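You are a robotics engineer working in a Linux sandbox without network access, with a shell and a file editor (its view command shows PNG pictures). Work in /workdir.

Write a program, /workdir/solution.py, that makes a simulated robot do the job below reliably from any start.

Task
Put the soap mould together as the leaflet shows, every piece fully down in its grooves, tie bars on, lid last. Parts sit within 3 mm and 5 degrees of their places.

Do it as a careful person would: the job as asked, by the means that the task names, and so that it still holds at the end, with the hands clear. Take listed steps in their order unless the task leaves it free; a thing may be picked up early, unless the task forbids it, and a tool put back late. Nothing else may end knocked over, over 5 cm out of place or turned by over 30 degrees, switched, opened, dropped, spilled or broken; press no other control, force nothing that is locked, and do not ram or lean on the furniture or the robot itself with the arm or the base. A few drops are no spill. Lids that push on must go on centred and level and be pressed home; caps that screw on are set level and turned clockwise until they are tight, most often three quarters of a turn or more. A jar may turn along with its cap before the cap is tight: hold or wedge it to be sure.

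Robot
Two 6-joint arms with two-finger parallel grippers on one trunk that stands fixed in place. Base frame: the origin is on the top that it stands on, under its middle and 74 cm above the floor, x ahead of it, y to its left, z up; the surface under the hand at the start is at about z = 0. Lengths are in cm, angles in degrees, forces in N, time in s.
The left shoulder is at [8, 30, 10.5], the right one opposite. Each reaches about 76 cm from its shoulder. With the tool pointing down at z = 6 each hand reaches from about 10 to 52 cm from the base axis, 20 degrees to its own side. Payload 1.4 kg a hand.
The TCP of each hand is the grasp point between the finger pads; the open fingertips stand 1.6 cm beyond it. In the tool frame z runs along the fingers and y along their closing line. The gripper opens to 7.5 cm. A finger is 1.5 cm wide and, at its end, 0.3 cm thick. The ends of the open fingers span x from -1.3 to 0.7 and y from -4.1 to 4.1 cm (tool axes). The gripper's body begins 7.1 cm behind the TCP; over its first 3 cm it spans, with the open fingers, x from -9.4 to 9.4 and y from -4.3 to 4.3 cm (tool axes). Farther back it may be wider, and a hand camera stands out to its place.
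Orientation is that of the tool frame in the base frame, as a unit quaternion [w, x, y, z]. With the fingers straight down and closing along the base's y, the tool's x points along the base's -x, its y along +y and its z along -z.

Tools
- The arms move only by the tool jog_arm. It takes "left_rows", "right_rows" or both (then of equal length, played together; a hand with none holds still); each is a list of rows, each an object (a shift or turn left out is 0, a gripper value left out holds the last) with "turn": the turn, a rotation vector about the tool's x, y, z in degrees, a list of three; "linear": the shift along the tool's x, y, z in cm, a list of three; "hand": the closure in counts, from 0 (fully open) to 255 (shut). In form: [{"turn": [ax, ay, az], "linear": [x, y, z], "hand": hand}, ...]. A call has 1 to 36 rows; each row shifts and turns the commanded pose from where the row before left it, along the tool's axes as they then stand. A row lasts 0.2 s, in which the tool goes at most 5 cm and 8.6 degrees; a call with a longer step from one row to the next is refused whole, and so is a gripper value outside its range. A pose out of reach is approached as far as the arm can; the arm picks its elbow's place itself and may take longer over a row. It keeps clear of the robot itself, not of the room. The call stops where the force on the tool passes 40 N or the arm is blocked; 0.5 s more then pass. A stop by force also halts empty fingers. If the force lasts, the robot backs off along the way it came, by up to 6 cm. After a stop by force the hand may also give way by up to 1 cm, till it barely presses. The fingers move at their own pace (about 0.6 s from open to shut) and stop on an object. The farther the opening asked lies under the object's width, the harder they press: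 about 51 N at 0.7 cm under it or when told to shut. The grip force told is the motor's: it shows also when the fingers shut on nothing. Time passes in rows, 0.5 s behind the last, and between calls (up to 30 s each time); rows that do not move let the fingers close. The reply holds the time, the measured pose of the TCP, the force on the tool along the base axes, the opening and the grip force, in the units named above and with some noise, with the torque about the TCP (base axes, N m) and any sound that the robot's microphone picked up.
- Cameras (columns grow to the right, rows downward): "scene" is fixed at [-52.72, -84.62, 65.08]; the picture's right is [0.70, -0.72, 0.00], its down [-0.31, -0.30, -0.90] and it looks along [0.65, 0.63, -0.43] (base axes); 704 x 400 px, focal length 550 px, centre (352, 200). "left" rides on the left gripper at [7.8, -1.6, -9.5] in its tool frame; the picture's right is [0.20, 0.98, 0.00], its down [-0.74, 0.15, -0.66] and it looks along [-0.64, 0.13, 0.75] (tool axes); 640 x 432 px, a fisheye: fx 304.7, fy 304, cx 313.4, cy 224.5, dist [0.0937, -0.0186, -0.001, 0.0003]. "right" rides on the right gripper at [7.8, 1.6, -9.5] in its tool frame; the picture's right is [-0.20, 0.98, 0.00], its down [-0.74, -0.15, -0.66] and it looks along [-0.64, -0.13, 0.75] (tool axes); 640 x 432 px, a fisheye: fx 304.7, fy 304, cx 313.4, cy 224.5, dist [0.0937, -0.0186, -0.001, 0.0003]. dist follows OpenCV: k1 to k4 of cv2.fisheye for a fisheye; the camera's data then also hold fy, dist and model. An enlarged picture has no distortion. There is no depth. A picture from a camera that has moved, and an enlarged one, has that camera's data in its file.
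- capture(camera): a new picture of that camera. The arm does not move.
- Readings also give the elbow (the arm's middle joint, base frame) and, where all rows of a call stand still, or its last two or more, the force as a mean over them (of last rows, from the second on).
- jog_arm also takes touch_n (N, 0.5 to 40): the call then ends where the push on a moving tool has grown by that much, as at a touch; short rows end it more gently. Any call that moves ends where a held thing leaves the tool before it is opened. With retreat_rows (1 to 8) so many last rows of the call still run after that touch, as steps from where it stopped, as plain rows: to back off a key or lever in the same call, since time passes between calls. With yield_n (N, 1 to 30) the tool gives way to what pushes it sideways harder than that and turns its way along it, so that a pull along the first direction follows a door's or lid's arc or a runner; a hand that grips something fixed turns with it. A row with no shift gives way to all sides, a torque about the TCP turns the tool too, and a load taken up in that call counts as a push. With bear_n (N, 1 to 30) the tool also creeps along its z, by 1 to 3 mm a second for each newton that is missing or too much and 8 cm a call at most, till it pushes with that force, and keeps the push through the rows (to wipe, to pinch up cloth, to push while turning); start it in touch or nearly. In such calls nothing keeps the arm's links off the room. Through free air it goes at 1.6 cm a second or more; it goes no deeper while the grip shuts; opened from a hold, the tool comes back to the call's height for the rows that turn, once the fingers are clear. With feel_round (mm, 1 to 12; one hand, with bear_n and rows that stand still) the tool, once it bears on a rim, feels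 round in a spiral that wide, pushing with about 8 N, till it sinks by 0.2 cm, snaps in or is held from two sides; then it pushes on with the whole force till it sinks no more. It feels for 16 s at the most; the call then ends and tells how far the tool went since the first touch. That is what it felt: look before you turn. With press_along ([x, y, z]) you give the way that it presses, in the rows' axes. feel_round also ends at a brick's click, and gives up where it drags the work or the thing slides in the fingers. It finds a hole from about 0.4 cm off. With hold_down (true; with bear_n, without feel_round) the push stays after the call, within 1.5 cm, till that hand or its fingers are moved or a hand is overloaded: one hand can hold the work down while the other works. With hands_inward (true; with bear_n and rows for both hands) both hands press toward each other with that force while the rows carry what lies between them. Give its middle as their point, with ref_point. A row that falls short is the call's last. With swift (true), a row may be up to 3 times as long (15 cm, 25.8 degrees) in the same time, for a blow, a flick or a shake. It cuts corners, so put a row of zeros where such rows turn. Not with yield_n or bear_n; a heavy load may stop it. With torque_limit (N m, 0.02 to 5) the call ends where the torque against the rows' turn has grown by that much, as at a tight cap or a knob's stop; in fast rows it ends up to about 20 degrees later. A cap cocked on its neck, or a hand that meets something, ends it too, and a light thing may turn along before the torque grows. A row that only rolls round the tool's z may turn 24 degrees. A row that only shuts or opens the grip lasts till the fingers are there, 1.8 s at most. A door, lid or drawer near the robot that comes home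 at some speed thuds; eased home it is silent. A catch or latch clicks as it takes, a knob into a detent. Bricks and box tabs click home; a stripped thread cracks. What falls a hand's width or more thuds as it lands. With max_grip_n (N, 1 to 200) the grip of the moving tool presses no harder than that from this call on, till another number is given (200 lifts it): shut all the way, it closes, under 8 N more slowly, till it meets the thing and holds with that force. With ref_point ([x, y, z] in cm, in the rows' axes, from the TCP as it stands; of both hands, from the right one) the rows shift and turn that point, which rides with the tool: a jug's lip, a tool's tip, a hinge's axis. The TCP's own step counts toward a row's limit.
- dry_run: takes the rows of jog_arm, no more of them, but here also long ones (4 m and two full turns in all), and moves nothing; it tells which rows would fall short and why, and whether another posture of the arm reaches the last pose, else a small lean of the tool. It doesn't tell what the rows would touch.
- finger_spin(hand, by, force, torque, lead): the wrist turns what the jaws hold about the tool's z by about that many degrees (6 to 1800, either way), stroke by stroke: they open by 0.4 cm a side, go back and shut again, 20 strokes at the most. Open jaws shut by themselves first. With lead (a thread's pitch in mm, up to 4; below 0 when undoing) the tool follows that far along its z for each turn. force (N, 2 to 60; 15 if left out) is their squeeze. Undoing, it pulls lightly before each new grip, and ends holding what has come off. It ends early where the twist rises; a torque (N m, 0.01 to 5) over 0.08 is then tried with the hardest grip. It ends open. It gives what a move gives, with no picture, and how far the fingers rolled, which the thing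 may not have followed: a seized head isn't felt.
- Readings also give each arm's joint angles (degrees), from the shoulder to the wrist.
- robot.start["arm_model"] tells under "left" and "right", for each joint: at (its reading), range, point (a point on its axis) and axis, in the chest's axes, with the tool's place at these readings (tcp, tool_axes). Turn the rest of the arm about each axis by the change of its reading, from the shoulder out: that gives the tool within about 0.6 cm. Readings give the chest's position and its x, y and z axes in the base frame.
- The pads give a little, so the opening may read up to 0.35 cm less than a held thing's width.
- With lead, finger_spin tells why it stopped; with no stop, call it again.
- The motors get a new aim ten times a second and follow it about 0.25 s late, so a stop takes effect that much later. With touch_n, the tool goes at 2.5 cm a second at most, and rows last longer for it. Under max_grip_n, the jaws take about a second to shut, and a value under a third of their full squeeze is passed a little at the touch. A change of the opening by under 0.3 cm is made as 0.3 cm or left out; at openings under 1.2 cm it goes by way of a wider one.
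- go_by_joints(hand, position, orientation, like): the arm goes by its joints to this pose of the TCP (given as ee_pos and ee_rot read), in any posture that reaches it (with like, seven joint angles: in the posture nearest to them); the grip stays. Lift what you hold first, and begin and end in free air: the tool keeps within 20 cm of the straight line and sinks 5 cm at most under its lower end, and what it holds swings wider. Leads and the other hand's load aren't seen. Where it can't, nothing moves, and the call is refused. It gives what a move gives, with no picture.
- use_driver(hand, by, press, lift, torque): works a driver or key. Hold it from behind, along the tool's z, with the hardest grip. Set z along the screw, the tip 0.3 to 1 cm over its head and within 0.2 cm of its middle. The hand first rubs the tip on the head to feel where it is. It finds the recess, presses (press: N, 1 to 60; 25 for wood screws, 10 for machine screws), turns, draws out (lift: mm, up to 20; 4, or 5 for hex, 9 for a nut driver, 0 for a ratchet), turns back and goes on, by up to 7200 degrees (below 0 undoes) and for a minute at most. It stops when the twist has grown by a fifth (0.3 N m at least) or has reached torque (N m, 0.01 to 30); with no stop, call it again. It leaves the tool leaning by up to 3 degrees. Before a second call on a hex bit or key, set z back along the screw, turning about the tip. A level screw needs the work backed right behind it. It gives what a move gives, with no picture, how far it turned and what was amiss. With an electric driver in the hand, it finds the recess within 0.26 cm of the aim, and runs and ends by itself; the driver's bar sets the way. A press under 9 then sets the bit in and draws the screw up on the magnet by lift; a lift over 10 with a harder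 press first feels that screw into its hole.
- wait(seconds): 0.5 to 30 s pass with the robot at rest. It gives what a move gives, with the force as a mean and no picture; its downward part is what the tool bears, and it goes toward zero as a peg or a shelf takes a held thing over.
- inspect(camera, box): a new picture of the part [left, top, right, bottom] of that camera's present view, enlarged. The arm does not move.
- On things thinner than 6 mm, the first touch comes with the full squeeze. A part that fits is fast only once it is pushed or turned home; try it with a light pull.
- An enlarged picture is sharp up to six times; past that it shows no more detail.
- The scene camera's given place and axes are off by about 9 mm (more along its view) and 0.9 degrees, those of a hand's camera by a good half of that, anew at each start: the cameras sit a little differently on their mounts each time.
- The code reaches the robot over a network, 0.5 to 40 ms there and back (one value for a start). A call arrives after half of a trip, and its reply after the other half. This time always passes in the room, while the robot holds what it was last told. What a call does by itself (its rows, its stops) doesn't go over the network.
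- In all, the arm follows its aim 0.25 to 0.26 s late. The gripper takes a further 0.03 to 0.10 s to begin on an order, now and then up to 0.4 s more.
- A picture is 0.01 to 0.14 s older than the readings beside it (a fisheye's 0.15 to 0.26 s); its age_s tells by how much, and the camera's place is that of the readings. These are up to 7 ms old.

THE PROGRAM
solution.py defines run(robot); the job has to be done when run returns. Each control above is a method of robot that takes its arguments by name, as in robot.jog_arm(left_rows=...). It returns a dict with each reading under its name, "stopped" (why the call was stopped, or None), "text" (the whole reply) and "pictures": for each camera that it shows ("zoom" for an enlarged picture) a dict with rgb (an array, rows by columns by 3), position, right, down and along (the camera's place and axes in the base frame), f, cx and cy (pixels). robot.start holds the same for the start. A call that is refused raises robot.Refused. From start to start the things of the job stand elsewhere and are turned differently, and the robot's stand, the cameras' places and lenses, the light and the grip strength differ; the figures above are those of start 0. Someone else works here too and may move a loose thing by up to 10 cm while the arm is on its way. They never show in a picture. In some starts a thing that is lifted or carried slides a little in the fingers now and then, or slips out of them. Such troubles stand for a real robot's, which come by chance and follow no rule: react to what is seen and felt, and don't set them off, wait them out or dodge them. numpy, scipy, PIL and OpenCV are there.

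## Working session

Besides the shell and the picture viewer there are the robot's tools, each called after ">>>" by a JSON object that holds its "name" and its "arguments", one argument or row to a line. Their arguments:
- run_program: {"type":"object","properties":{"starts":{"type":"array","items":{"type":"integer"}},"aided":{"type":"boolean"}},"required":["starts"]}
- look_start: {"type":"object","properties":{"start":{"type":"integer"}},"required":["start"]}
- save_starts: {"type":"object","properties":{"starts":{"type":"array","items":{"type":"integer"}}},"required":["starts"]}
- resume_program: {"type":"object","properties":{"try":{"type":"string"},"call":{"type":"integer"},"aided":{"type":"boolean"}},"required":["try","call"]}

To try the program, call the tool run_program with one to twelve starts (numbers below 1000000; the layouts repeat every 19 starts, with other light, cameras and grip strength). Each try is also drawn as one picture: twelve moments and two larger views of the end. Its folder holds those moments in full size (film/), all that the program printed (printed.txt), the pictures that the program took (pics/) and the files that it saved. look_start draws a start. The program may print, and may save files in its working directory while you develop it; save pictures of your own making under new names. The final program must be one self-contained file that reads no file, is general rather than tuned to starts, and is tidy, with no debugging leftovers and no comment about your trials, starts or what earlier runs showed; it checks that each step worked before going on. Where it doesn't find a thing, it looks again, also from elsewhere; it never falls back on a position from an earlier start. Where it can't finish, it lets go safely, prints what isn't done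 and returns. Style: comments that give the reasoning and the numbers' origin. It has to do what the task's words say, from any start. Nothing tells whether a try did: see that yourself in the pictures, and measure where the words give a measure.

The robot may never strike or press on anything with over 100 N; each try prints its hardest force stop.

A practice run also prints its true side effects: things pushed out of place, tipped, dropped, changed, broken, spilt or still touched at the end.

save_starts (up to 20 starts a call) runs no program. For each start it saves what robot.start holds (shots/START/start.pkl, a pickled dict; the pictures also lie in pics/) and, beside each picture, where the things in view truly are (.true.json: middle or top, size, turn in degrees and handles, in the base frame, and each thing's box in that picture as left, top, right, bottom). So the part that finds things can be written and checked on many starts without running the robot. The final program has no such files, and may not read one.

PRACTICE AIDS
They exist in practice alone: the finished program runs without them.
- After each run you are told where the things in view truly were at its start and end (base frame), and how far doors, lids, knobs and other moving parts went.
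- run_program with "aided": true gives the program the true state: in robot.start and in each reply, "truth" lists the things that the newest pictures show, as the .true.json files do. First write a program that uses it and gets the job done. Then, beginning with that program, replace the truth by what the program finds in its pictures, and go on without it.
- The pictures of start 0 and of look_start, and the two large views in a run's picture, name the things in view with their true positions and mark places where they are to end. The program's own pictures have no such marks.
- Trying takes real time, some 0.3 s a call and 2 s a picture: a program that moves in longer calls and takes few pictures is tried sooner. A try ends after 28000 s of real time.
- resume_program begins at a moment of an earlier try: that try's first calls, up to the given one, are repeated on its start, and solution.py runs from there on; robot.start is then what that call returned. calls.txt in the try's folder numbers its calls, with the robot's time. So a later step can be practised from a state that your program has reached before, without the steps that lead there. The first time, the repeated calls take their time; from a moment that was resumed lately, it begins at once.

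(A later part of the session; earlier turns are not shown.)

```bash
cd /workdir; cat src/e_hand.py src/f_find.py
```

```text
# ---------------------------------------------------------------- the arms

JOINTS = [0, 1, 3, 4, 5, 6]  # of the seven readings the third never moves
BACKLASH = np.array([0.11, 0.035, 0.01, 0.01, 0.04, 0.035]) * DEG  # how far a moving link trails its reading
FRICTION = np.array([0.2, 0.5, 0.42, 0.27, 0.32, 0.32]) * DEG + BACKLASH  # and how far its command
FULL_OPENING = 7.5
# Sizes of the arm's errors: the joints' zeros, their sag for each N m, the seat of the whole arm,
# and a slack of the tool that changes from move to move.
SLACK = spread(0.07, 0.07, 0.07, 0.17, 0.17, 0.17)
ARM_DOUBT = np.r_[np.full(6, 1.8 * DEG), np.array([0.1, 0.15, 0.15, 0.7, 0.7, 0.5]) * DEG,
                  spread(0.7, 0.4, 0.4, 0.5, 0.9, 0.5), SLACK]
FINGERS, PALM = (finger_shape(-1), finger_shape(1)), palm_shape()
BODY = np.array([(x, y, -7.1) for x in np.linspace(-9.4, 9.4, 11) for y in np.linspace(-4.3, 4.3, 5)])


class Trouble(Exception):
    """A step did not come out as it should."""


def aimed(lean):
    """A tool that points down and leans ahead along x, with its camera behind it."""
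    return turn(y=180 - lean)


def read_pose(position, quaternion):
    w, vector = quaternion[0], np.array(quaternion[1:], float)
    return pose(rot(2 * np.arctan2(np.linalg.norm(vector), w) * unit(vector)), position)


def camera_pose(data):
    return pose(nearest_rotation(np.array([data['right'], data['down'], data['along']]).T), data['position'])


class Hand:
    """One arm. Its poses are true ones: the readings with the learned errors added."""

    def __init__(self, world, robot, side):
        self.world, self.robot, self.side = world, robot, side
        model, chest = robot.start['arm_model'][side], np.array(robot.start['chest position'])
        self.home, self.points = np.array(model['at'])[JOINTS] * DEG, np.array(model['point'])[JOINTS] + chest
        self.axes, self.limits = unit(np.array(model['axis'])[JOINTS]), np.array(model['range'])[JOINTS].T * DEG
        self.home_tool = pose(nearest_rotation(np.array(model['tool_axes']).T), model['tcp'] + chest)
        self.foot = shift(*self.points[0])
        self.at = world.reserve(ARM_DOUBT)
        self.slack = slice(self.at.stop - 6, self.at.stop)

        self.reading = read_pose(robot.start[side + '_ee_pos'], robot.start[side + '_ee_rot'])
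        self.command, self.joints = self.reading, self.home
        self.bias, self.held, self.width = np.zeros(6), None, 0.0
        self.camera = Thing(world, side + ' camera')
        self.camera.put(self, inv(self.reading) @ camera_pose(robot.start['pictures'][side]),
                        spread(0.35, 0.35, 0.8, 0.5, 0.5, 0.5))
        self.fingers = [Thing(world, side + ' finger', shape, 'grip') for shape in FINGERS]
        self.palm = Thing(world, side + ' palm', PALM, 'grip')
        self.palm.put(self, np.eye(4), np.zeros(6))
        self.read(robot.start)

    # ---- geometry

    def chain(self, joints):
        """The tool's pose at these joint angles, and the joints' axes and points."""
        R, p, axes, points = np.eye(3), np.zeros(3), [], []
        for axis, point, angle in zip(self.axes, self.points, joints - self.home):
            axes.append(R @ axis)
            points.append(R @ point + p)
            R = R @ rot(axis * angle)
            p = points[-1] - R @ point
        return pose(R, p) @ self.home_tool, np.array(axes), np.array(points)

    def loads(self, joints):
        """The torques of the arm's weight (N m), from rough masses of its links."""
        tool, axes, points = self.chain(joints)
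        middles = np.array([points[0], points[1:3].mean(0), points[2:4].mean(0), points[3], points[4],
                            apply(tool, (-3.5, 0, -9))])
        weights = np.array([0, 13, 10, 4.5, 4, 7])[:, None] * -UP / 100
        return np.array([np.cross(middles[j:] - points[j], weights[j:]).sum(0) @ axes[j] for j in range(6)])

    def inverse(self, goal, joints, limits):
        """Joint angles for a pose of the bare model, and by how much they miss it (cm; 3 degrees count as one)."""
        scale = np.array([1, 1, 1, 20, 20, 20])
        for _ in range(40):
            tool, axes, points = self.chain(joints)
            miss = scale * np.r_[goal[:3, 3] - tool[:3, 3], rotvec(goal[:3, :3] @ tool[:3, :3].T)]
            slope = scale[:, None] * np.c_[np.cross(axes, tool[:3, 3] - points), axes].T
            pinned = np.where(joints <= limits[0], miss @ slope < 0, (joints >= limits[1]) & (miss @ slope > 0))
            slope[:, pinned] = 0
            step = np.linalg.solve(slope.T @ slope + 0.1 * np.eye(6), miss @ slope)
            joints = np.clip(joints + step / max(1, np.abs(step).max() / 0.4), *limits)
            if np.abs(step).max() < 1e-4:
                break
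        return joints, np.linalg.norm(miss)

    def errors(self):
        zeros, sag, seat, slack = self.world.state[self.at].reshape(4, 6)
        return zeros, sag, self.foot @ from_twist(seat) @ inv(self.foot), from_twist(slack)

    def true_pose(self, joints):
        zeros, sag, seat, slack = self.errors()
        return seat @ self.chain(joints + zeros + sag * self.load)[0] @ slack

    @property
    def pose(self):
        return self.true_pose(self.joints)

    def slope(self):
        zeros, sag = self.errors()[:2]
        tool, axes, points = self.chain(self.joints + zeros + sag * self.load)
        by_joint = np.c_[np.cross(axes, tool[:3, 3] - points) @ tool[:3, :3], axes @ tool[:3, :3]].T
        slope = np.zeros((6, len(self.world.state)))
        slope[:, self.at] = np.c_[by_joint, by_joint * self.load, carry(inv(tool) @ self.foot), np.eye(6)]
        return slope

    def solve(self, goal, near=None, margin=0.7):
        """The joint readings that bring the tool to a true pose, and by how much they miss it."""
        zeros, sag, seat, slack = self.errors()
        if near is None:
            out = goal[:3, 3] - self.points[0]
            bearing = np.arctan2(out[1], out[0])
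            near = np.r_[bearing, self.home[1:5], np.clip(wrap(bearing / DEG - heading(goal) + 180), -110, 110) * DEG]
        limits = self.limits + np.array([[margin], [-margin]]) * DEG
        for _ in range(2):
            error = zeros + sag * self.loads(near)
            joints, miss = self.inverse(inv(seat) @ goal @ inv(slack), near + error, limits + error)
            near = joints - error
        return near, miss

    def reaches(self, *poses, margin=3.0):
        return all(self.solve(goal, margin=margin)[1] < 0.05 for goal in poses)

    def room(self, tool, opening, apart=()):
        """The least distance of the hand in this pose from the table and from things."""
        fingers = [shape.points[::6] + (0, sign * opening / 2, 0) for sign, shape in zip((-1, 1), FINGERS)]
        points = apply(tool, np.vstack([BODY, *fingers]))
        return min(points[:, 2].min(), self.world.room(points, apart))

    # ---- readings

    def place(self, reading):
        """Takes in a new reading of the tool. The farther it has moved, the less of its slack is known."""
        distance, angle = gap(self.reading, reading)
        keep = np.exp(-0.005 - distance / 20 - angle / 40)
        self.world.loosen(self.slack, SLACK * np.sqrt(1 - keep ** 2), keep)
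        self.reading, self.motors = reading, self.inverse(reading, self.motors, self.limits + [[-1], [1]])[0]
        self.joints = np.clip(self.joints, self.motors - BACKLASH, self.motors + BACKLASH)
        self.load = self.loads(self.joints)

    def read(self, reply):
        self.motors = np.array(reply[self.side + '_joint angles'])[JOINTS] * DEG
        self.place(read_pose(reply[self.side + '_ee_pos'], reply[self.side + '_ee_rot']))
        self.opening, self.squeeze = reply[self.side + '_width'], reply[self.side + '_finger_force']
        self.force = np.array(reply[self.side + '_wrist_force'])
        for sign, finger in zip((-1, 1), self.fingers):
            finger.put(self, shift(y=sign * self.opening / 2), spread(0.02, 0.02, 0.02, 0, 0, 0))

    def capture(self):
        data = self.robot.capture(camera=self.side)['pictures'][self.side]
        self.place(camera_pose(data) @ inv(self.camera.rest))
        return Picture(data)

    def enlarge(self, picture, spot, size):
        """An enlarged picture of size cm round a point, or None if the camera doesn't show that."""
        seen = apply(inv(self.camera.pose), spot)
        pixel = picture.project(seen)
        if seen[2] < 1 or not picture.shows(pixel, 15):
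            return None
        half = np.clip(picture.f[0] * size / 2 / np.linalg.norm(seen), 50, 110)
        middle = np.clip(pixel, half, picture.size - half)
        box = [int(v) for v in np.r_[middle - half, middle + half]]
        return Picture(self.robot.inspect(camera=self.side, box=box)['pictures']['zoom'])

    def look(self, *spots, size=8.0, picture=None):
        """Improves the world from a new picture, and from enlarged ones round spots (thing, point).
        Returns the fit; things that are not where they were thought to be have no say in it."""
        pictures = [picture or self.capture()]
        traced = [thing for thing in self.world.known() if thing.paint != 'grip']
        fit = self.agree(pictures, traced)
        closer = [p for p in (self.enlarge(pictures[0], apply(spot[0].pose, spot[1]), size) for spot in spots) if p]
        if closer and fit.traced:
            fit.pictures = pictures + closer
            fit.refine((3.0, 1.8))
        fit.accept()
        return fit

    def agree(self, pictures, traced):
        """The fit of as many of these things as agree with the pictures."""
        while True:
            fit = Fit(self.world, self.camera, pictures, traced).search().refine()
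            if fit.support()[0] < 0.6 and traced:
                first = fit.support()[0], fit.step
                fit.move(-fit.step)
                if fit.search(2.5).refine().support()[0] < first[0]:
                    fit.move(first[1] - fit.step)
                    fit.refine((3.0, 1.8))
            shares = {thing: fit.support(thing) for thing in traced}
            wrong = [thing for thing, (share, count) in shares.items() if count >= 8 and share < 0.45]
            if not wrong:
                return fit
            fit.undo()
            traced = [thing for thing in traced if thing not in wrong]

    # ---- motion

    def lead(self):
        """How far each joint's command lies ahead of the joint."""
        return self.inverse(self.command, self.joints, self.limits + [[-1], [1]])[0] - self.joints - self.bias

    def play(self, path, opening=None, rest=1, **options):
        """Moves through joint readings, a row each. A joint's command leads by its friction,
        so that the tool keeps to the path where joints start or turn back."""
        rows, joints, lead = [], self.joints, self.lead()
        for wanted in path:
            lead, joints = np.clip(lead + 4 * (wanted - joints), -FRICTION, FRICTION), wanted
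            rows.append(self.chain(np.clip(joints + lead + self.bias, *self.limits))[0])
        return self.send(rows, opening, rest, **options)

    def send(self, commands, opening=None, rest=1, **options):
        """Sends commanded poses as rows. Returns why the arm stopped early, or None."""
        rows = []
        for command in commands:
            distance, angle = gap(self.command, command)
            count = int(max(distance / 4.8, angle / 8.3)) + 1  # a row's limits are 5 cm and 8.6 degrees
            for between in [blend(self.command, command, (k + 1) / count) for k in range(count)]:
                step = to_twist(inv(self.command) @ between)
                rows.append({'linear': step[:3].tolist(), 'turn': (step[3:] / DEG).tolist()})
                self.command = between
        rows += [{} for _ in range(rest)]
        if opening is not None:
            rows[0]['hand'] = int(round(255 * (1 - opening / FULL_OPENING)))
        for first in range(0, len(rows), 36):
            reply = self.robot.jog_arm(**{self.side + '_rows': rows[first:first + 36]}, **options)
            self.read(reply)
            if reply['stopped']:
                self.command = self.reading
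                return reply['stopped']

    def course(self, poses, pace, start=None):
        """Joint readings along straight lines through true poses, at pace cm a row."""
        path, last = [self.joints], self.pose if start is None else start
        for goal in poses:
            distance, angle = gap(last, goal)
            count = int(max(distance / pace, angle / (2 * pace))) + 1
            for k in range(count):
                path.append(self.solve(blend(last, goal, (k + 1) / count), path[-1])[0])
            last = goal
        return path[1:]

    def line(self, *poses, pace=2.0, **options):
        return self.play(self.course(poses, pace), **options)

    def swing(self, goal, pace=3.0, **options):
        """Goes a long way: evenly in the joints, which keeps within their ranges, but with an
        even change of height and lean."""
        start, end = self.pose, self.solve(goal)[0]
        distance, angle = gap(start, goal)
        count = int(max(distance / pace, angle / (2 * pace), np.abs(end - self.joints).max() / DEG / 8)) + 1
        path = []
        for share in np.arange(1, count + 1) / count:
            joints = self.joints + share * (end - self.joints)
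            between = upright(self.true_pose(joints)) @ blend(inv(upright(start)) @ start, inv(upright(goal)) @ goal, share)
            path.append(self.solve(between, joints)[0])
        travel = np.abs(end - self.joints)
        stopped = self.play(path, **options)
        if not stopped:
            self.bias += 0.3 * (end - self.joints) * (travel > 3 * DEG)
        return stopped

    def settle(self, goal, good, tries=6):
        """Nudges the joints till good() holds. A stuck joint breaks loose with a jump of some tenths
        of a degree, so a nudge may overshoot, and only repeating them gets close."""
        for _ in range(tries):
            if good():
                return True
            error = self.solve(goal, self.joints)[0] - self.joints
            lead, way = self.lead(), np.sign(error)
            lead = np.where(np.abs(error) > 0.07 * DEG, way * np.maximum(FRICTION, way * lead) + error, lead)
            self.send([self.chain(self.joints + self.bias + lead)[0]])
        return good()

    def relax(self):
        """Stops pushing against whatever the hand has met."""
        self.send([self.chain(self.joints + self.bias)[0]])

    def grip(self, opening, **options):
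        self.send([], opening, rest=5, **options)


# ---------------------------------------------------------------- finding things
# A thing is first sought by its colour and outline in a plan of the table. The edge fit then
# has to confirm the find, which also rules out the drawings on the leaflet.

CELL = 0.5
PLAN = np.dstack(np.meshgrid(np.arange(2, 68, CELL), np.arange(-64, 66, CELL)))


def ramp(value, low, high):
    return np.clip((value - low) / (high - low), 0, 1)


def evidence(tones, paint):
    """From -1 to 1: how much log colours, taken relative to the grey fingers, speak for a paint.
    Each ramp lies about half way between that paint and its nearest rival in PAINT."""
    red, green, blue = np.moveaxis(tones, -1, 0)
    is_red = ramp(red - 2 * green + blue, 0.22, 0.42)
    is_wood = ramp(red - blue, 0.29, 0.39) * (1 - is_red)
    is_white = ramp(green, 0.4, 0.6) * (1 - ramp(np.abs(red - blue), 0.08, 0.14))
    if paint == 'blue':  # what lies on a board doesn't speak against it
        return 2 * ramp(blue - red, 0.12, 0.28) - 1 + np.maximum(is_red + is_wood, is_white)
    return 2 * {'red': is_red, 'white': is_white}.get(paint, is_wood) - 1


class Plan:
    """A picture's evidence for a paint, leaving out what known things explain or hide."""

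    def __init__(self, world, picture, camera, paint):
        self.picture, self.camera, self.stride = picture, camera, 3
        pixels = np.dstack(np.meshgrid(*[np.arange(0.0, n, self.stride) for n in picture.size]))
        rays, things = picture.rays(pixels.reshape(-1, 2)) @ camera[:3, :3].T, world.known()
        reach, label, expected = trace(things, [thing.pose for thing in things], camera[:3, 3], rays)
        met = camera[:3, 3] + reach[:, None] * rays
        tones = np.log(picture.colours(pixels).reshape(-1, 3) + 2)
        grey = np.log(PAINT['grip'])
        fingers = (label > 0) & (expected == grey).all(1)  # they tell the camera's colour cast
        values = evidence(tones - np.median(tones[fingers], 0), paint) * (evidence(expected - grey, paint) < 0.5)
        self.values = values.reshape(pixels.shape[:2]).astype(np.float32)
        self.cover = cv2.dilate(met[:, 2].reshape(pixels.shape[:2]).astype(np.float32), np.ones((3, 3)))

    def level(self, height):
        """The evidence on a level plane; 0 where the picture tells nothing."""
        seen = apply(inv(self.camera), np.dstack([PLAN, np.full(PLAN.shape[:2], height)]))
        pixels = self.picture.project(seen)
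        values, cover = (cv2.remap(a, (pixels / self.stride).astype(np.float32), None, cv2.INTER_LINEAR)
                         for a in (self.values, self.cover))
        return values * (self.picture.shows(pixels) & (cover < height + 2) & (np.linalg.norm(seen, axis=2) < 60))

    def rectangles(self, size, height, count=6):
        """The best places for a rectangle that is painted inside and not round about."""
        level, rim = self.level(height), np.clip(min(size) / 4, 1.0, 2.5)
        half = int(np.hypot(*(size / 2 + rim)) / CELL) + 1
        cells = CELL * np.dstack(np.meshgrid(*[np.arange(-half, half + 1)] * 2))
        angles, scores = np.arange(-90.0, 90.0, 4.0), []
        for angle in angles:
            outside = (np.abs(cells @ turn(z=angle)[:2, :2]) - size / 2).max(2)
            inner = ramp(-outside, -CELL / 2, CELL / 2)
            ring = ramp(-outside, -rim - CELL / 2, -rim + CELL / 2) - inner
            kernel = inner / inner.sum() - 0.5 * ring / ring.sum()
            scores.append(cv2.filter2D(level, -1, kernel, borderType=cv2.BORDER_CONSTANT))
        scores, places = np.array(scores), []
        while len(places) < count and scores.max() > 0.15:
            k, row, column = np.unravel_index(scores.argmax(), scores.shape)
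            places.append(shift(*PLAN[row, column]) @ turn(z=angles[k]))
            near = np.linalg.norm(PLAN - PLAN[row, column], axis=2) < rim + 1
            scores[(np.abs(wrap(angles - angles[k], 180)) < 20)[:, None, None] & near] = -1
        return places


def discover(hand, picture, thing, lies, loose):
    """Seeks a thing in a picture, in each of the ways that it may lie (turns of its own axes).
    A loose one may rest on the table or on a board, or slant between them."""
    world = hand.world
    thing.forget()
    plan = Plan(world, picture, hand.camera.pose, thing.paint)
    doubt = spread(1.0, 1.0, 0.8 if loose else 0.02, 4 if loose else 0.1, 4 if loose else 0.1, 3)

    def attempt(place, lie):
        thing.put(None, place, np.abs(carry(inv(lie))) @ doubt)
        return Fit(world, hand.camera, [picture], thing.family()).search(pixels=10).refine()

    finds = []
    for lie in lies:
        low, high = np.sort(apply(lie, thing.shape.body), 0)
        lie = shift(*-(low + high)[:2] / 2, -low[2] + (BOARD_TOP / 2 if loose else 0)) @ lie
        for place in plan.rectangles((high - low)[:2], lie[2, 3] + (low[2] + 3 * high[2]) / 4):
            fit = attempt(place @ lie, pose(lie[:3, :3]))
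            share, count = fit.support(*thing.family())
            finds.append((count * (share - 0.55) - 0.3 * fit.step @ fit.step, share, place @ lie, pose(lie[:3, :3])))
            fit.undo()
    merit, share, place, lie = max(finds, key=lambda find: find[0], default=(0, 0, None, None))
    if merit < 0.5 * np.ptp(thing.shape.body, axis=0).sum() or share < 0.65:
        thing.forget()
        return False
    attempt(place, lie).accept()
    return True
```

```bash
cd /workdir; cat src/g_seat.py; cat src/z_run.py; cat dev/harness.py dev/tools.py dev/lib.py dev/replay.py dev/mk.sh
```

```text
# ---------------------------------------------------------------- putting a held part into its place
# The arm is too soft to slide a part that it presses on, and a blocked part must not be forced.
# So a part is lined up by eye just above its place and lowered lightly. If it doesn't sink, it
# is lifted and tried again a little aside. A slant lets one corner go in before the other.

ASIDE = (0.0, 0.07, -0.07, 0.0, 0.14, -0.14, 0.04, -0.04, 0.21, -0.21)  # steps under the 1 mm of play


class Seating:
    """Poses are the held part's in the frame of its seat, both turned so that x points away from
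    the camera: the part has a far end at +x and a near end at -x."""

    def __init__(self, job, hand, seat, half):
        self.job, self.hand, self.part, self.seat = job, hand, hand.held, seat
        self.flip = turn(z=180 * (self.part.local[0, 0] > 0))
        self.far, self.near = np.array([half, 0, 0]), np.array([-half, 0, 0])

    def now(self):
        return inv(self.seat()) @ self.part.pose @ self.flip

    def at(self, end):
        return apply(self.now(), end)

    def tool(self, target):
        return self.seat() @ target @ self.flip @ inv(self.part.local)

    def slanted(self, end, x, z, slant, far_y=0.0, near_y=0.0):
        """The pose with this end moved by x and z, the far end sloping down, and the ends moved aside."""
        aside = shift(y=(far_y + near_y) / 2) @ turn(z=(far_y - near_y) / (2 * self.far[0]) / DEG)
        return aside @ shift(end[0] + x, 0, z) @ turn(y=slant) @ shift(-end[0])

    def move(self, *targets, pace):
        self.job.go(self.hand, *map(self.tool, targets), pace=pace)

    def look(self, *ends):
        self.job.look_at_mould(self.hand, *[(self.part, apply(self.flip, end)) for end in ends])

    def align(self, target, far_limits, near_limits, ends):
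        """Nudges till a picture shows both ends within their limits of the target, or for a while."""
        def good():
            return all((np.abs(self.at(end) - apply(target, end)) < limits).all()
                       for end, limits in ((self.far, far_limits), (self.near, near_limits)))
        for _ in range(4):
            self.look(*ends)
            if good():
                return
            self.hand.settle(self.tool(target), good)

    def feed(self, trials, end, sunk, far_limits, near_limits, ends):
        """Tries pairs of poses, above and below the entry, till this end sinks under a height."""
        for above, below in trials:
            self.move(above, pace=0.6)
            self.align(above, far_limits, near_limits, ends)
            self.move(below, pace=0.2)
            self.look()
            if self.at(end)[2] < sunk:
                return
        raise Trouble(f'the {self.part.name} would not go in')

    def down(self, x=0.0):
        """Lowers a part that has entered. It is led 3 mm too far, which the soft arm turns into a few newtons."""
        for wiggle in (0.0, 1.0, -1.0):
            self.move(self.slanted(self.far, x, -0.3, 0) @ turn(y=wiggle), pace=0.4)
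            self.look()
            if max(self.at(self.far)[2], self.at(self.near)[2]) < 0.3:
                return
            self.move(shift(z=0.3) @ self.now(), pace=0.3)
        raise Trouble(f'the {self.part.name} sticks before it is down')


def seat_side(seating):
    """The far corner goes into the groove short of its end. Sliding it up to that end brings the
    near corner over the groove, and the walls guide the lower edge as it comes level."""
    s, rim = seating, BASE_SIZE[2] - GROOVE_FLOOR
    s.job.fly(s.hand, s.tool(s.slanted(s.far, -0.8, rim + 4, 4)))
    s.look()
    s.feed([(s.slanted(s.far, -0.8, rim + 0.7, 4, y, y), s.slanted(s.far, -0.8, 0.2, 4, y, y)) for y in ASIDE],
           s.far, rim - 0.5, (0.4, 0.035, 0.3), (0.4, 0.15, 0.6), [])
    for push in (0.3, 0.6, 0.9):
        s.move(s.slanted(s.far, push, 0.2, 4), s.slanted(s.far, push, 0.1, 1), s.slanted(s.far, 0.1, -0.2, 0), pace=0.2)
        s.look()
        if s.at(s.near)[2] < rim - 0.5:
            return s.down()
        s.move(s.slanted(s.far, 0.0, 0.0, 4), pace=0.4)
    raise Trouble('the side would not go into its groove')


def seat_plate(seating):
    """The far corner goes into its slot first. The loose far side then leans away by up to 5 mm,
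    which leaves the near corner a wide way in, 3 mm short of its slot's bottom."""
    s, rim = seating, MOULD_TOP - BASE_SIZE[2]
    s.job.fly(s.hand, s.tool(shift(z=rim + 3)))
    s.look()
    s.feed([(s.slanted(s.far, -0.3, rim + 0.55, 10, y, y), s.slanted(s.far, -0.3, rim - 1.0, 10, y, y)) for y in ASIDE],
           s.far, rim - 0.35, (0.2, 0.03, 0.25), (0.3, 0.06, 0.5), [s.far, s.near])
    far_y = np.clip(s.at(s.far)[1], -0.1, 0.1)
    s.feed([(s.slanted(s.near, 0.25, rim + 0.5, 10, far_y, y), s.slanted(s.near, 0.25, rim - 1.0, 6, far_y, y))
            for y in ASIDE], s.near, rim - 0.35, (0.5, 0.15, 0.5), (0.17, 0.03, 0.25), [s.near])
    s.move(s.slanted(s.near, 0.1, rim - 2.2, 0), pace=0.3)
    s.down()


def seat_tie(seating):
    """The pins' chamfers catch a hole from 2 mm off, so the bar goes onto both at once."""
    s, rim = seating, PIN_TOP - SIDE_SIZE[2]
    s.job.fly(s.hand, s.tool(shift(z=rim + 3)))
    s.look()
    offsets = [(0, 0), (0, 0), (0.2, 0), (-0.2, 0), (0, 0.2), (0, -0.2), (0, 0), (0.35, 0), (-0.35, 0)]
    s.feed([(shift(x, y, rim + 0.5), shift(x, y, rim - 1.2)) for x, y in offsets],
           np.zeros(3), rim - 0.6, (0.08, 0.06, 0.25), (0.08, 0.06, 0.25), [s.near])
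    s.down()


def seat_lid(seating):
    """The tie bars leave the lid 3 mm at each end; below them it is lined up once more."""
    s, rim = seating, TIE_SIZE[2]
    s.job.fly(s.hand, s.tool(shift(z=rim + 3)))
    s.look()
    s.feed([(shift(z=rim + 0.6), shift(z=0.5))] * 4, np.zeros(3), rim - 0.6, (0.12, 0.15, 0.4), (0.12, 0.15, 0.4), [])
    s.align(shift(z=0.45), (0.08, 0.1, 0.3), (0.08, 0.1, 0.3), [])
    s.down()


def run(robot):
    job = Job(robot)
    for name, step in job.steps():
        step()

# ======== dev harness
import pickle,time,traceback
LOG=[]; SAVE=[True]; NOTE=[]; ROB=[None]
def note(*a): NOTE.append(' '.join(str(x) for x in a))
class Rec:
    def __init__(s,robot): s.r=robot; s.start=robot.start; s.Refused=robot.Refused; LOG.append(('start',{},robot.start)); s.truth=robot.start.get('truth'); s.n=0
    def __getattr__(s,n):
        def f(**k):
            r=getattr(s.r,n)(**k); s.n+=1
            if 'truth' in r and n=='capture': s.truth=r['truth']
            if r.get('stopped'): print('STOPPED',s.n,r['stopped']); note('STOPPED',s.n,r['text'])
            LOG.append((n,k,{a:b for a,b in r.items() if a!='pictures'}|({'pictures':{c:{a:b for a,b in p.items() if a!='rgb'} for c,p in r['pictures'].items()}} if 'pictures' in r else {}))); return r
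        return f
def wrapm(cls,name):
    def d(g):
        old=getattr(cls,name); setattr(cls,name,lambda self,*a,**k: g(old,self,*a,**k))
    return d
@wrapm(Hand,'look')
def _(old,self,*a,**k):
    before=self.camera.pose; fit=old(self,*a,**k); n=self.robot.n
    drop=[t.name for t in self.world.known() if t not in fit.traced and t.paint!='grip']
    note('     look',n,self.side,'%.2f %d'%fit.support(),'inn',tw(inv(before)@self.camera.pose),'chi %.1f'%np.linalg.norm(fit.step),drop or '')
    if SAVE[0]:
        ims=[overlay(fit,0,1.48)[:639]]+[cv2.resize(overlay(fit,i,1),(639,639)) for i in range(1,len(fit.edges))]
        cv2.imwrite('o%03d.jpg'%n,np.hstack(ims),[1,80])
    return fit
def show(s,tag):
    T=s.now(); h=s.hand
    note(' ',h.robot.n,tag,'far',s.at(s.far)-s.far,'near',s.at(s.near)-s.near,'roll %.1f'%np.degrees(T[2,1]),'F',h.force,'tilt',np.array([np.degrees(t.local[2,1]) for t in s.job.sides]).round(1))
@wrapm(Seating,'look')
def _(old,s,*a,**k):
    p=s.at(s.far)[1],s.at(s.near)[1]; old(s,*a,**k); show(s,'look (%.2f %.2f)'%p)
@wrapm(Seating,'move')
def _(old,s,*a,**k): old(s,*a,**k); show(s,'move')
PECK=[]
@wrapm(Seating,'feed')
def _(old,s,trials,*a,**k):
    PECK.append(0)
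    def gen():
        for t in trials: PECK[-1]+=1; note('  trial',PECK[-1]); yield t
    return old(s,gen(),*a,**k)
@wrapm(Job,'look_in_hand')
def _(old,s,hand,*a,**k):
    b=hand.held.local; r=old(s,hand,*a,**k); d=tw(inv(b)@hand.held.local); note('     inhand',d,'w',hand.opening)
    if np.abs(d[:3]).max()>.35 or np.abs(d[3:]).max()>3: print('SLID',hand.robot.n,hand.held.name,d)
    return r
@wrapm(Hand,'grip')
def _(old,h,*a,**k): old(h,*a,**k); note('  grip',h.robot.n,a,h.opening,h.squeeze)
@wrapm(Job,'approach')
def _(old,s,hand,thing,grasp,*a,**k):
    r=old(s,hand,thing,grasp,*a,**k); note('  approach',hand.robot.n,thing.name,r,tw(inv(thing.pose@grasp)@hand.pose),'grasp',grasp[:3,3],round(heading(grasp))); return r
@wrapm(Job,'find_again')
def _(old,s,hand,thing,*a,**k): print('FIND',hand.robot.n,thing.name); note('FIND',hand.robot.n,thing.name); return old(s,hand,thing,*a,**k)
_disc=discover
def discover(hand,picture,thing,*a,**k):
    r=_disc(hand,picture,thing,*a,**k); note('  discover',hand.robot.n,thing.name,r,*((thing.pose[:3,3],round(heading(thing.pose)),thing.pose[2,:3]) if r else ())); return r
_steps=Job.steps; SUM=[]
def steps(job):
    for name,step in _steps(job):
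        def f(name=name,step=step):
            note('=====',name,ROB[0].n); PECK.clear(); n=ROB[0].n
            try: return step()
            finally:
                if PECK: SUM.append('%s%s'%(name[0],'/'.join(map(str,PECK))))
                if name=='placing the base': SUM.append('B(%.0f,%.0f,%.0f)'%(*job.base.pose[:2,3],heading(job.base.pose)))
                note('  placed',[(t.name[0],*tw(inv(t.rest)@t.local).round(2).tolist()) for t in job.base.family()[1:]][-1:])
        yield name,f
Job.steps=steps
_run=run
def run(robot):
    ROB[0]=Rec(robot)
    try: _run(ROB[0])
    except Exception: print(ROB[0].n,''.join(traceback.format_exc().splitlines(True)[-5:])); note(traceback.format_exc())
    finally: print(' '.join(SUM)); pickle.dump(LOG,open('log.pkl','wb')); open('note.txt','w').write('\n'.join(NOTE))
np.set_printoptions(precision=2,suppress=True,linewidth=200)
def overlay(fit,i=0,scale=2):
    e=fit.edges[i]; miss,w=fit.found[i]
    im=cv2.resize(np.ascontiguousarray(e.picture.rgb[...,::-1]),None,fx=scale,fy=scale,interpolation=cv2.INTER_CUBIC)
    px=e.picture.project(e.in_camera(*fit.poses())[0])
    for p,m,ww in zip(px,miss,w):
        c=(0,255,0) if ww>0.12 else (0,0,255)
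        cv2.circle(im,tuple(np.round(((p+.5)*scale-.5)*16).astype(int).tolist()),16+(scale>1.5)*4,c,-1,cv2.LINE_AA,4)
    return im
def truth_pose(o):
    n=o['name']; yaw=o['yaw']+(90 if n in('divider','end board','tie bar') or 'board' in n else 0)
    return shift(o['centre'][0],o['centre'][1],o['foot_top_z'][0])@turn(z=yaw)
def tw(T):
    t=to_twist(T); t[3:]/=DEG; return t
SHAPES={'soap mould base':base_shape(),'grooved side':side_shape(),'mould lid':lid_shape(),'end board':plain(END_SIZE,'beech'),'divider':plain(DIVIDER_SIZE,'white',bevel=.06),'tie bar':plain(TIE_SIZE,'red',bevel=.08),'soap mould dividers board':rack_shape(),'soap mould sides board':stand_shape()}
import glob,pickle,sys,os,json,time
for f in sorted(glob.glob('/workdir/src/[a-y]_*.py')): exec(compile(open(f).read(),f,'exec'))
exec(open('/workdir/dev/tools.py').read())
def montage(ims,cols,out='/workdir/pics/m.png'):
    h=max(i.shape[0] for i in ims); w=max(i.shape[1] for i in ims); L=[]
    for i in ims:
        c=np.zeros((h,w,3),np.uint8); c[:i.shape[0],:i.shape[1]]=i; L.append(c)
    while len(L)%cols: L.append(np.zeros((h,w,3),np.uint8))
    cv2.imwrite(out,np.vstack([np.hstack(L[r:r+cols]) for r in range(0,len(L),cols)]))
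class Fake:
    def __init__(s,start): s.start=start
import pickle,cv2,glob,os,numpy as np
class Done(BaseException): pass
class Replay:
    Refused=RuntimeError
    def __init__(s,run,upto=10**9):
        s.dir=f'/workdir/runs/{run}'; s.L=pickle.load(open(s.dir+'/log.pkl','rb')); s.start=s.L[0][2]; s.n=0; s.upto=upto; s.truth=s.start.get('truth')
        s.files={}
        for f in sorted(glob.glob(s.dir+'/pics/*.png'),key=lambda f:int(os.path.basename(f).split('_')[0]))[3:]: s.files.setdefault(f[:-4].split('_')[-1],[]).append(f)
        s.at={}; cnt={}
        for i,(n,a,r) in enumerate(s.L[1:],1):
            for c in r.get('pictures',{}): k=cnt.get(c,0); cnt[c]=k+1; s.at[i,c]=s.files[c][k] if k<len(s.files.get(c,[])) else None
    def reply(s,i):
        n,a,r=s.L[i]; r=dict(r)
        if r.get('pictures'): r['pictures']={c:dict(p,rgb=cv2.imread(s.at[i,c])[...,::-1].copy()) for c,p in r['pictures'].items()}
        return r
    def __getattr__(s,name):
        def f(**k):
            s.n+=1
            if s.n>=len(s.L) or s.n>s.upto: raise Done()
            assert s.L[s.n][0]==name,(s.n,name,s.L[s.n][0])
            r=s.reply(s.n)
            if 'truth' in r and name=='capture': s.truth=r['truth']
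            return r
        return f
def load(run):
    g={}; exec(compile(open(f'/workdir/runs/{run}/solution.py').read(),'sol','exec'),g); g['SAVE'][0]=False; return g
#!/bin/bash
cd /workdir; cat src/[a-z]_*.py dev/tools.py dev/harness.py "$@" > solution.py; python3 -m py_compile solution.py && wc -l solution.py
```

```bash
cd /workdir; cat src/h_job.py
```

```text
# ---------------------------------------------------------------- the job

SKY = 11.6  # the highest things, the pins, reach up to 10.6
# Here the sides point away from the left shoulder and the cross pieces away from the right one.
# Lowering a part then moves only joints that don't shift it across its groove.
BEST_PLACE = shift(27, 6) @ turn(z=-32)
LEAFLET_X, POLE_RADIUS = 49.0, 5.0  # where the leaflet may begin, and the foot of the robot's trunk
STILL, HALF_TURN, ON_EDGE = np.eye(4), turn(z=180), turn(x=90)
IN_HAND = spread(0.3, 0.03, 0.3, 0.3, 3, 0.3)  # the pads hold a part's faces, but it may slide along them
SIDE_GRASP = shift(z=5.8) @ aimed(18)


def plate_grasp(plate):
    """Leaning well, so that the camera sees both lower corners and the wrist reaches over the mould."""
    return shift(z=plate.shape.body[1, 2] - 1.0) @ aimed(33)


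class Job:
    def __init__(self, robot):
        self.world = world = World()
        self.left, self.right = Hand(world, robot, 'left'), Hand(world, robot, 'right')
        for hand in (self.left, self.right):  # the fingers in view tell how the camera sits
            Fit(world, hand.camera, [Picture(robot.start['pictures'][hand.side])], hand.fingers).search().refine().accept()

        def parts(count, name, shape, paint):
            return [Thing(world, name, shape, paint) for _ in range(count)]
        self.base = Thing(world, 'base', base_shape(), 'beech')
        self.stand, self.rack = Thing(world, 'stand', stand_shape(), 'blue'), Thing(world, 'rack', rack_shape(), 'blue')
        self.lid = Thing(world, 'lid', lid_shape(), 'pine')
        self.sides = parts(2, 'side', side_shape(), 'pine')
        self.ends = parts(2, 'end board', plain(END_SIZE, 'beech'), 'beech')
        self.dividers = parts(5, 'divider', plain(DIVIDER_SIZE, 'white', bevel=0.06), 'white')
        self.ties = parts(2, 'tie bar', plain(TIE_SIZE, 'red', bevel=0.08), 'red')
        # The holders' slots, measured like the parts; the pictures have to confirm what stands in them.
        for side, y, facing in zip(self.sides, (4.5, 10.0), (HALF_TURN, STILL)):
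            side.put(self.stand, shift(0, y, BOARD_TOP) @ facing, spread(0.3, 0.1, 0.02, 0.3, 0.1, 0.3))
        for k, plate in enumerate(self.dividers + self.ends):
            plate.put(self.rack, shift(4.6 * k - 13.6, 5, BOARD_TOP) @ turn(z=90), spread(0.1, 0.1, 0.02, 0.5, 0.1, 0.5))

    # ---- moving

    def go(self, hand, *poses, **options):
        self.check(hand, hand.line(*poses, **options))

    def check(self, hand, stopped):
        if hand.held and hand.opening < hand.width - 0.2:
            raise Trouble(f'the {hand.held.name} slipped out')
        if stopped:
            raise Trouble(f'the {hand.side} arm was stopped ({stopped})')

    def raised(self, hand, tool):
        """This pose, lifted till the hand and its load pass over everything."""
        lowest = tool[2, 3] - 1.8
        if hand.held:
            corners = np.stack(np.meshgrid(*hand.held.shape.body.T), -1).reshape(-1, 3)
            lowest = min(lowest, apply(tool @ hand.held.local, corners)[:, 2].min())
        return shift(z=max(SKY + 2 * (self.lid.parent is self.base) - lowest, 0)) @ tool

    def rise(self, hand):
        if self.raised(hand, hand.pose)[2, 3] > hand.pose[2, 3] + 0.5:
            self.go(hand, self.raised(hand, hand.pose))

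    def fly(self, hand, goal, opening=None):
        self.rise(hand)
        self.check(hand, hand.swing(self.raised(hand, goal), opening=opening))
        if hand.pose[2, 3] > goal[2, 3] + 1:
            self.go(hand, goal)

    def outlook(self, hand, bearing):
        """From here the camera sees the table from about 12 to 50 cm out."""
        return shift(*hand.points[0, :2]) @ turn(z=bearing) @ shift(17, 0, 20) @ aimed(15)

    def park(self, hand):
        self.fly(hand, self.outlook(hand, 20 if hand is self.left else -20), FULL_OPENING)

    def vantages(self, hand, spot):
        """Poses within reach that show a spot of the table well, from different directions."""
        out = np.asarray(spot)[:2] - hand.points[0, :2]
        poses = [shift(*spot[:2]) @ turn(z=np.arctan2(out[1], out[0]) / DEG + angle) @ shift(-back, 0, 18) @ aimed(lean)
                 for back, lean in ((6, 10), (1, 3), (12, 22)) for angle in (0, 50, -50, 90, -90)]
        return [p for p in poses if np.linalg.norm(p[:2, 3] - hand.points[0, :2]) > 15 and p[0, 3] < LEAFLET_X
                and hand.reaches(p)]

    # ---- looking

    def seek(self, hand, things, poses):
        """Looks from these poses (None: from where the hand is) till all the things are found."""
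        for view in poses:
            if view is not None:
                self.fly(hand, view, FULL_OPENING)
            picture = hand.capture()
            hand.look(picture=picture)
            for thing in things:
                if not thing.known:
                    board = thing in (self.stand, self.rack)
                    lies = [STILL, HALF_TURN] if board else [STILL, ON_EDGE] if thing in self.ties else [STILL]
                    discover(hand, picture, thing, lies, loose=not board and thing is not self.base)
            if all(thing.known for thing in things):
                return True
        return False

    def survey(self):
        left, right = self.left, self.right
        for hand, things, bearings in ((left, [self.base], (-50, -70, -30)), (left, [self.stand, self.lid], (20, 0, 35, -20)),
                                       (right, [self.base], (55,)), (right, [self.rack], (0, 15, -15))):
            if not self.seek(hand, things, [self.outlook(hand, bearing) for bearing in bearings]):
                raise Trouble('not found: ' + ', '.join(thing.name for thing in things if not thing.known))
        self.seek(right, self.ties, [None, self.outlook(right, -20)])

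    def find_again(self, hand, thing):
        """Seeks a thing round its last place, and then over all of the table that the hand overlooks."""
        spots = [thing.pose[:2, 3]] if thing.known else []
        sign = 1 if hand is self.left else -1
        spots += [(x, sign * y) for x, y in ((35, 40), (50, 36), (18, 42), (32, 15), (32, -5))]
        thing.forget()
        views = [view for k, spot in enumerate(spots) for view in self.vantages(hand, spot)[:2 if k else 3]]
        if not self.seek(hand, [thing], views):
            raise Trouble(f'the {thing.name} was not found')

    def look_in_hand(self, hand, picture):
        """Fits the held part by itself, as the many edges behind it would drown a slip."""
        for doubt in (IN_HAND / 2, 3 * IN_HAND):
            hand.held.loosen(doubt)
            fit = Fit(self.world, hand.camera, [picture], [hand.held]).search().refine()
            if fit.confirms():
                return fit.accept()
            fit.undo()

    def look_at_mould(self, hand, *spots):
        """Everything that the held part touches gives way a little, so each look starts with new doubt."""
        self.base.loosen(spread(0.05, 0.05, 0, 0, 0, 0.15))
        for side in self.sides:
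            if side.parent is self.base:
                side.loosen(spread(0.03, 0.02, 0, 1, 0, 0.05))
        picture = hand.capture()
        if hand.held:
            self.look_in_hand(hand, picture)
        return hand.look(*spots, size=5, picture=picture)

    # ---- taking

    def approach(self, hand, thing, grasp, opening):
        """Brings the open fingers round a thing in stages. False if it is no longer where it was."""
        self.fly(hand, self.raised(hand, shift(z=8) @ thing.pose @ grasp), opening)
        for height, pace in ((8, 2), (3.5, 2), (0, 1)):
            self.go(hand, shift(z=height) @ thing.pose @ grasp, pace=pace)
            if thing.parent is None:
                thing.loosen(spread(0.15, 0.15, 0.03, 0.3, 0.3, 0.7))
            fit = hand.look()
            if thing not in fit.traced or height and not fit.confirms(thing):
                return False
        limits = spread(0.3, 0.1, 0.25, 0.7, 1.0, 0.7)
        hand.settle(thing.pose @ grasp, lambda: (np.abs(to_twist(inv(thing.pose @ grasp) @ hand.pose)) < limits).all(), 3)
        return True

    def grasp(self, hand, thing, choose, width, spare):
        """Closes the fingers on a thing, with the grasp that choose() gives for where it now lies."""
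        for _ in range(4):
            if thing.known:
                grasp = choose()
                if self.approach(hand, thing, grasp, width + spare):
                    hand.grip(0)
                    if abs(hand.opening - width + 0.1) < 0.25:  # the pads give by 1 mm
                        return grasp
                    hand.grip(width + spare)
            self.find_again(hand, thing.parent if thing.parent in (self.stand, self.rack) else thing)
        raise Trouble(f'the {thing.name} could not be gripped')

    def take(self, hand, part, choose, width, spare):
        grasp = self.grasp(hand, part, choose, width, spare)
        # The pads square the part up between them; along them it stays where it was.
        off = to_twist(inv(part.pose @ grasp) @ hand.pose) * [1, 0, 1, 0, 1, 0]
        tool, depth = part.pose @ grasp @ from_twist(off), 2.5 if part.parent is not self.base else 6.5
        part.put(hand, inv(grasp @ from_twist(off)), spread(0.15, 0.08, 0.15, 0.7, 1.0, 0.7))
        if part is self.lid:  # a ball for a knob squares nothing up
            part.loosen(spread(0.2, 0.2, 0.1, 2, 2, 3))
        hand.held, hand.width = part, hand.opening
        self.go(hand, shift(z=depth) @ tool, pace=0.8)
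        self.rise(hand)
        picture = hand.capture()
        self.look_in_hand(hand, picture)
        hand.look(picture=picture)

    def release(self, hand, spare):
        """Lets go of the held part where it is, and draws the fingers up past it."""
        part, hand.held = hand.held, None
        hand.relax()
        part.put(None, part.pose, spread(0.3, 0.3, 0.3, 2, 2, 2))
        hand.grip(min(hand.opening + spare, FULL_OPENING))
        self.go(hand, shift(z=6) @ hand.pose)

    def best_grasp(self, hand, part, grasps, opening, places):
        """The first of these grasps with room for the hand, that reaches the part and one of its places."""
        def fits(grasp, room):
            tools = [shift(z=z) @ part.pose @ grasp for z in (0, 2, 8)]
            return (min(hand.room(tool, opening, [part]) for tool in tools) > room
                    and hand.reaches(*tools, shift(z=SKY + 2 - tools[0][2, 3]) @ tools[0])
                    and any(hand.reaches(place @ grasp, shift(z=4) @ place @ grasp) for place in places))
        for room in (0.3, 0.0):
            for grasp in grasps:
                if fits(grasp, room):
                    return grasp
        raise Trouble(f'the {part.name} lies where the hand cannot take it')

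    # ---- the base

    def base_room(self, place):
        """The least distance of the base in this place from other things, the trunk and the arms' feet."""
        outline = self.base.shape.points[::25] * [1, 1, 0]
        points = apply(place, np.vstack([outline + z * UP for z in (0.7, 2.0)]))
        feet = [(np.zeros(2), POLE_RADIUS), (self.left.points[0, :2], 9.0), (self.right.points[0, :2], 9.0)]
        return min(self.world.room(points, self.base.family()), LEAFLET_X + 4 - points[:, 0].max(),
                   *[np.linalg.norm(points[:, :2] - middle, axis=1).min() - radius for middle, radius in feet])

    def workable(self, place):
        plates = [place @ shift(x, 0, z) @ turn(z=90) @ turn(y=slant) @ plate_grasp(self.ends[0])
                  for x in (-PIN_X, PIN_X) for z, slant in ((BASE_SIZE[2], 0), (MOULD_TOP + 2, 10), (SKY, 0))]
        sides = [place @ shift(0, y, z) @ turn(y=4) @ SIDE_GRASP for y in (-GROOVE_Y, GROOVE_Y) for z in (0, SKY + 1)]
        return self.right.reaches(*plates) and self.left.reaches(*sides)

    def choose_place(self):
        """The place nearest to the best one that the base can be slid to."""
        def cost(place):
            distance, angle = gap(place, BEST_PLACE)
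            return distance + angle / 3
        now = upright(self.base.pose)
        if cost(now) < 4 and self.workable(now):
            return now
        places = [shift(x, y) @ BEST_PLACE @ turn(z=angle) for x in np.arange(-6, 7, 1.5) for y in np.arange(-9, 7, 1.5)
                  for angle in range(-24, 45, 4)]
        least = min(self.base_room(now), 2.0) - 0.3
        for place in sorted(places, key=cost):
            if (self.base_room(place) > 2.5 and all(self.base_room(blend(now, place, k / 8)) > least for k in range(1, 8))
                    and self.workable(place)):
                return place
        return now

    def bring_base(self):
        """Slides the base, held by a rim, to where both arms work well on it."""
        base = self.base
        for _ in range(3):
            if abs(wrap(heading(base.pose) - heading(BEST_PLACE))) > 90:  # both its ends are alike
                base.put(None, base.pose @ HALF_TURN, spread(0.3, 0.3, 0.02, 0.1, 0.1, 1))
            goal = self.choose_place()
            if gap(base.pose, goal)[0] < 1.5 and gap(base.pose, goal)[1] < 4:
                break
            rim = (GROOVE_Y + (SIDE_SIZE[1] + PLAY) / 2 + BASE_SIZE[1] / 2) / 2
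            ways = [(hand, shift(0, y, 3.2) @ flip @ aimed(0)) for hand in (self.left, self.right)
                    for y in (-rim, rim) for flip in (STILL, HALF_TURN)]

            def strain(way):
                solved = [way[0].solve(blend(base.pose, goal, share) @ way[1], margin=5) for share in (0, 0.5, 1)]
                return sum(1000 * miss for _, miss in solved) + max(abs(joints[5]) for joints, _ in solved)
            hand, grasp = min(ways, key=strain)
            if self.approach(hand, base, grasp, 3.2):
                self.drag(hand, goal)
            else:
                self.find_again(hand, base)
            self.park(hand)
        if not self.workable(upright(base.pose)):
            raise Trouble('the base could not be brought within reach of both arms')

    def drag(self, hand, goal):
        """Friction holds the soft arm back by centimetres, so its command is led by what it lags."""
        base, lead = self.base, np.zeros(6)
        hand.grip(0)
        grasp = inv(base.pose) @ hand.pose
        for step in range(40 * (hand.opening > 1)):
            distance, angle = gap(base.pose, goal)
            if distance < 1 and angle < 2.5:
                break
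            wanted = hand.solve(blend(base.pose, goal, 1 / max(distance / 1.5, angle / 4, 1)) @ grasp, hand.joints)[0]
            stopped = hand.send([hand.chain(joints + lead)[0] for joints in ((hand.joints + wanted) / 2, wanted)], rest=0)
            lead = 0.95 * (lead + 0.7 * (wanted - hand.joints))
            base.put(None, upright(hand.pose @ inv(grasp)), spread(0.5, 0.5, 0.03, 0.3, 0.3, 3))
            if stopped or hand.opening < 1:
                break
            if step % 3 == 2:
                hand.look()
                grasp = upright(inv(base.pose) @ hand.pose @ inv(grasp)) @ grasp
        hand.relax()
        hand.grip(3.2)
        self.go(hand, shift(z=8) @ hand.pose)
        base.loosen(spread(0.5, 0.5, 0, 0, 0, 3))
        if not hand.look().confirms(base):
            self.find_again(hand, base)

    # ---- the pieces

    def across(self, x, z):
        """The seat of a cross piece: between the tops of the two sides as they now stand."""
        near, far = sorted((apply(side.pose, (x * np.sign(side.local[0, 0]), 0, SIDE_SIZE[2])) for side in self.sides),
                           key=lambda point: apply(inv(self.base.pose), point)[1])
        return shift(*(near + far)[:2] / 2, z) @ turn(z=np.arctan2(*(far - near)[1::-1]) / DEG)

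    def fit(self, hand, part, choose, width, spare, seat, half, insert):
        """Takes a part, puts it in and makes sure that it sits right, or else does it again."""
        for _ in range(3):
            if not hand.held:
                self.take(hand, part, choose, width, spare)
            seating = Seating(self, hand, seat, half)
            try:
                insert(seating)
            except Trouble as trouble:
                print('Trying again:', trouble)
                self.rise(hand)
                continue
            place = inv(self.base.pose) @ seat() @ seating.flip
            self.release(hand, spare)
            part.put(self.base, place, spread(0.15, 0.1, 0.4, 1, 1.5, 0.7))
            fit = self.look_at_mould(hand)
            distance, angle = gap(place, part.local)
            if fit.confirms(part) and distance < 0.25 and angle < 3:
                return
            print(f'Trying again: the {part.name} does not sit right')
        raise Trouble(f'the {part.name} could not be put in')

    def fit_side(self, side):
        # Its slots have to face the middle, so the way that they face now decides its groove.
        flip = turn(z=180 * (side.pose[0, 0] < 0))
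        y = GROOVE_Y * flip[0, 0]
        self.fit(self.left, side, lambda: flip @ SIDE_GRASP, SIDE_SIZE[1], 2.2,
                 lambda: self.base.pose @ shift(0, y, GROOVE_FLOOR), SIDE_SIZE[0] / 2, seat_side)

    def fit_plate(self, plate, x):
        self.fit(self.right, plate, lambda: turn(z=180 * (plate.pose[1, 0] < 0)) @ plate_grasp(plate),
                 np.ptp(plate.shape.body[:, 1]), 1.8, lambda: self.across(x, BASE_SIZE[2]), END_SIZE[0] / 2, seat_plate)

    def fit_tie(self, tie, x):
        grasps = [flip @ shift(along, 0, z) @ aimed(lean) for z in (2.1, 2.5) for along in (0, 1.5, -1.5, 3, -3)
                  for lean in (22, 15, 30, 8) for flip in (STILL, HALF_TURN)]

        def choose():
            places = [self.across(x, MOULD_TOP) @ flip for flip in (STILL, HALF_TURN)]
            return self.best_grasp(self.right, tie, grasps, TIE_SIZE[1] + 2, places)
        self.fit(self.right, tie, choose, TIE_SIZE[1], 2.0, lambda: self.across(x, MOULD_TOP), GROOVE_Y, seat_tie)

    def fit_lid(self):
        # Held crosswise, the lid leaves the camera a view of both tie bars.
        grasps = [flip @ turn(z=angle) @ shift(z=3.0) @ aimed(15) for angle in (-70, -50, -30, -10, 10, 30, 50, 70)
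                  for flip in (STILL, HALF_TURN)]

        def seat():
            return self.base.pose @ shift(z=MOULD_TOP)
        self.fit(self.left, self.lid, lambda: self.best_grasp(self.left, self.lid, grasps, 5.7, [seat(), seat() @ HALF_TURN]),
                 KNOB_WIDTH, 3.0, seat, LID_SIZE[0] / 2, seat_lid)

    def steps(self):
        """The leaflet's steps in their order, each with its name."""
        yield 'finding the parts', self.survey
        yield 'placing the base', self.bring_base
        for side in self.sides:
            yield 'side', lambda: self.fit_side(side)
        yield 'clearing the left hand', lambda: self.park(self.left)
        for plate, x in zip(self.ends + self.dividers, [-END_X, END_X, *SLOT_PITCH * np.arange(-2, 3)]):
            yield plate.name, lambda: self.fit_plate(plate, x)
        for tie, x in zip(self.ties, (-PIN_X, PIN_X)):
            yield 'tie bar', lambda: self.fit_tie(tie, x)
        yield 'clearing the right hand', lambda: self.park(self.right)
        yield 'lid', self.fit_lid
        yield 'clearing the left hand', lambda: self.park(self.left)
```

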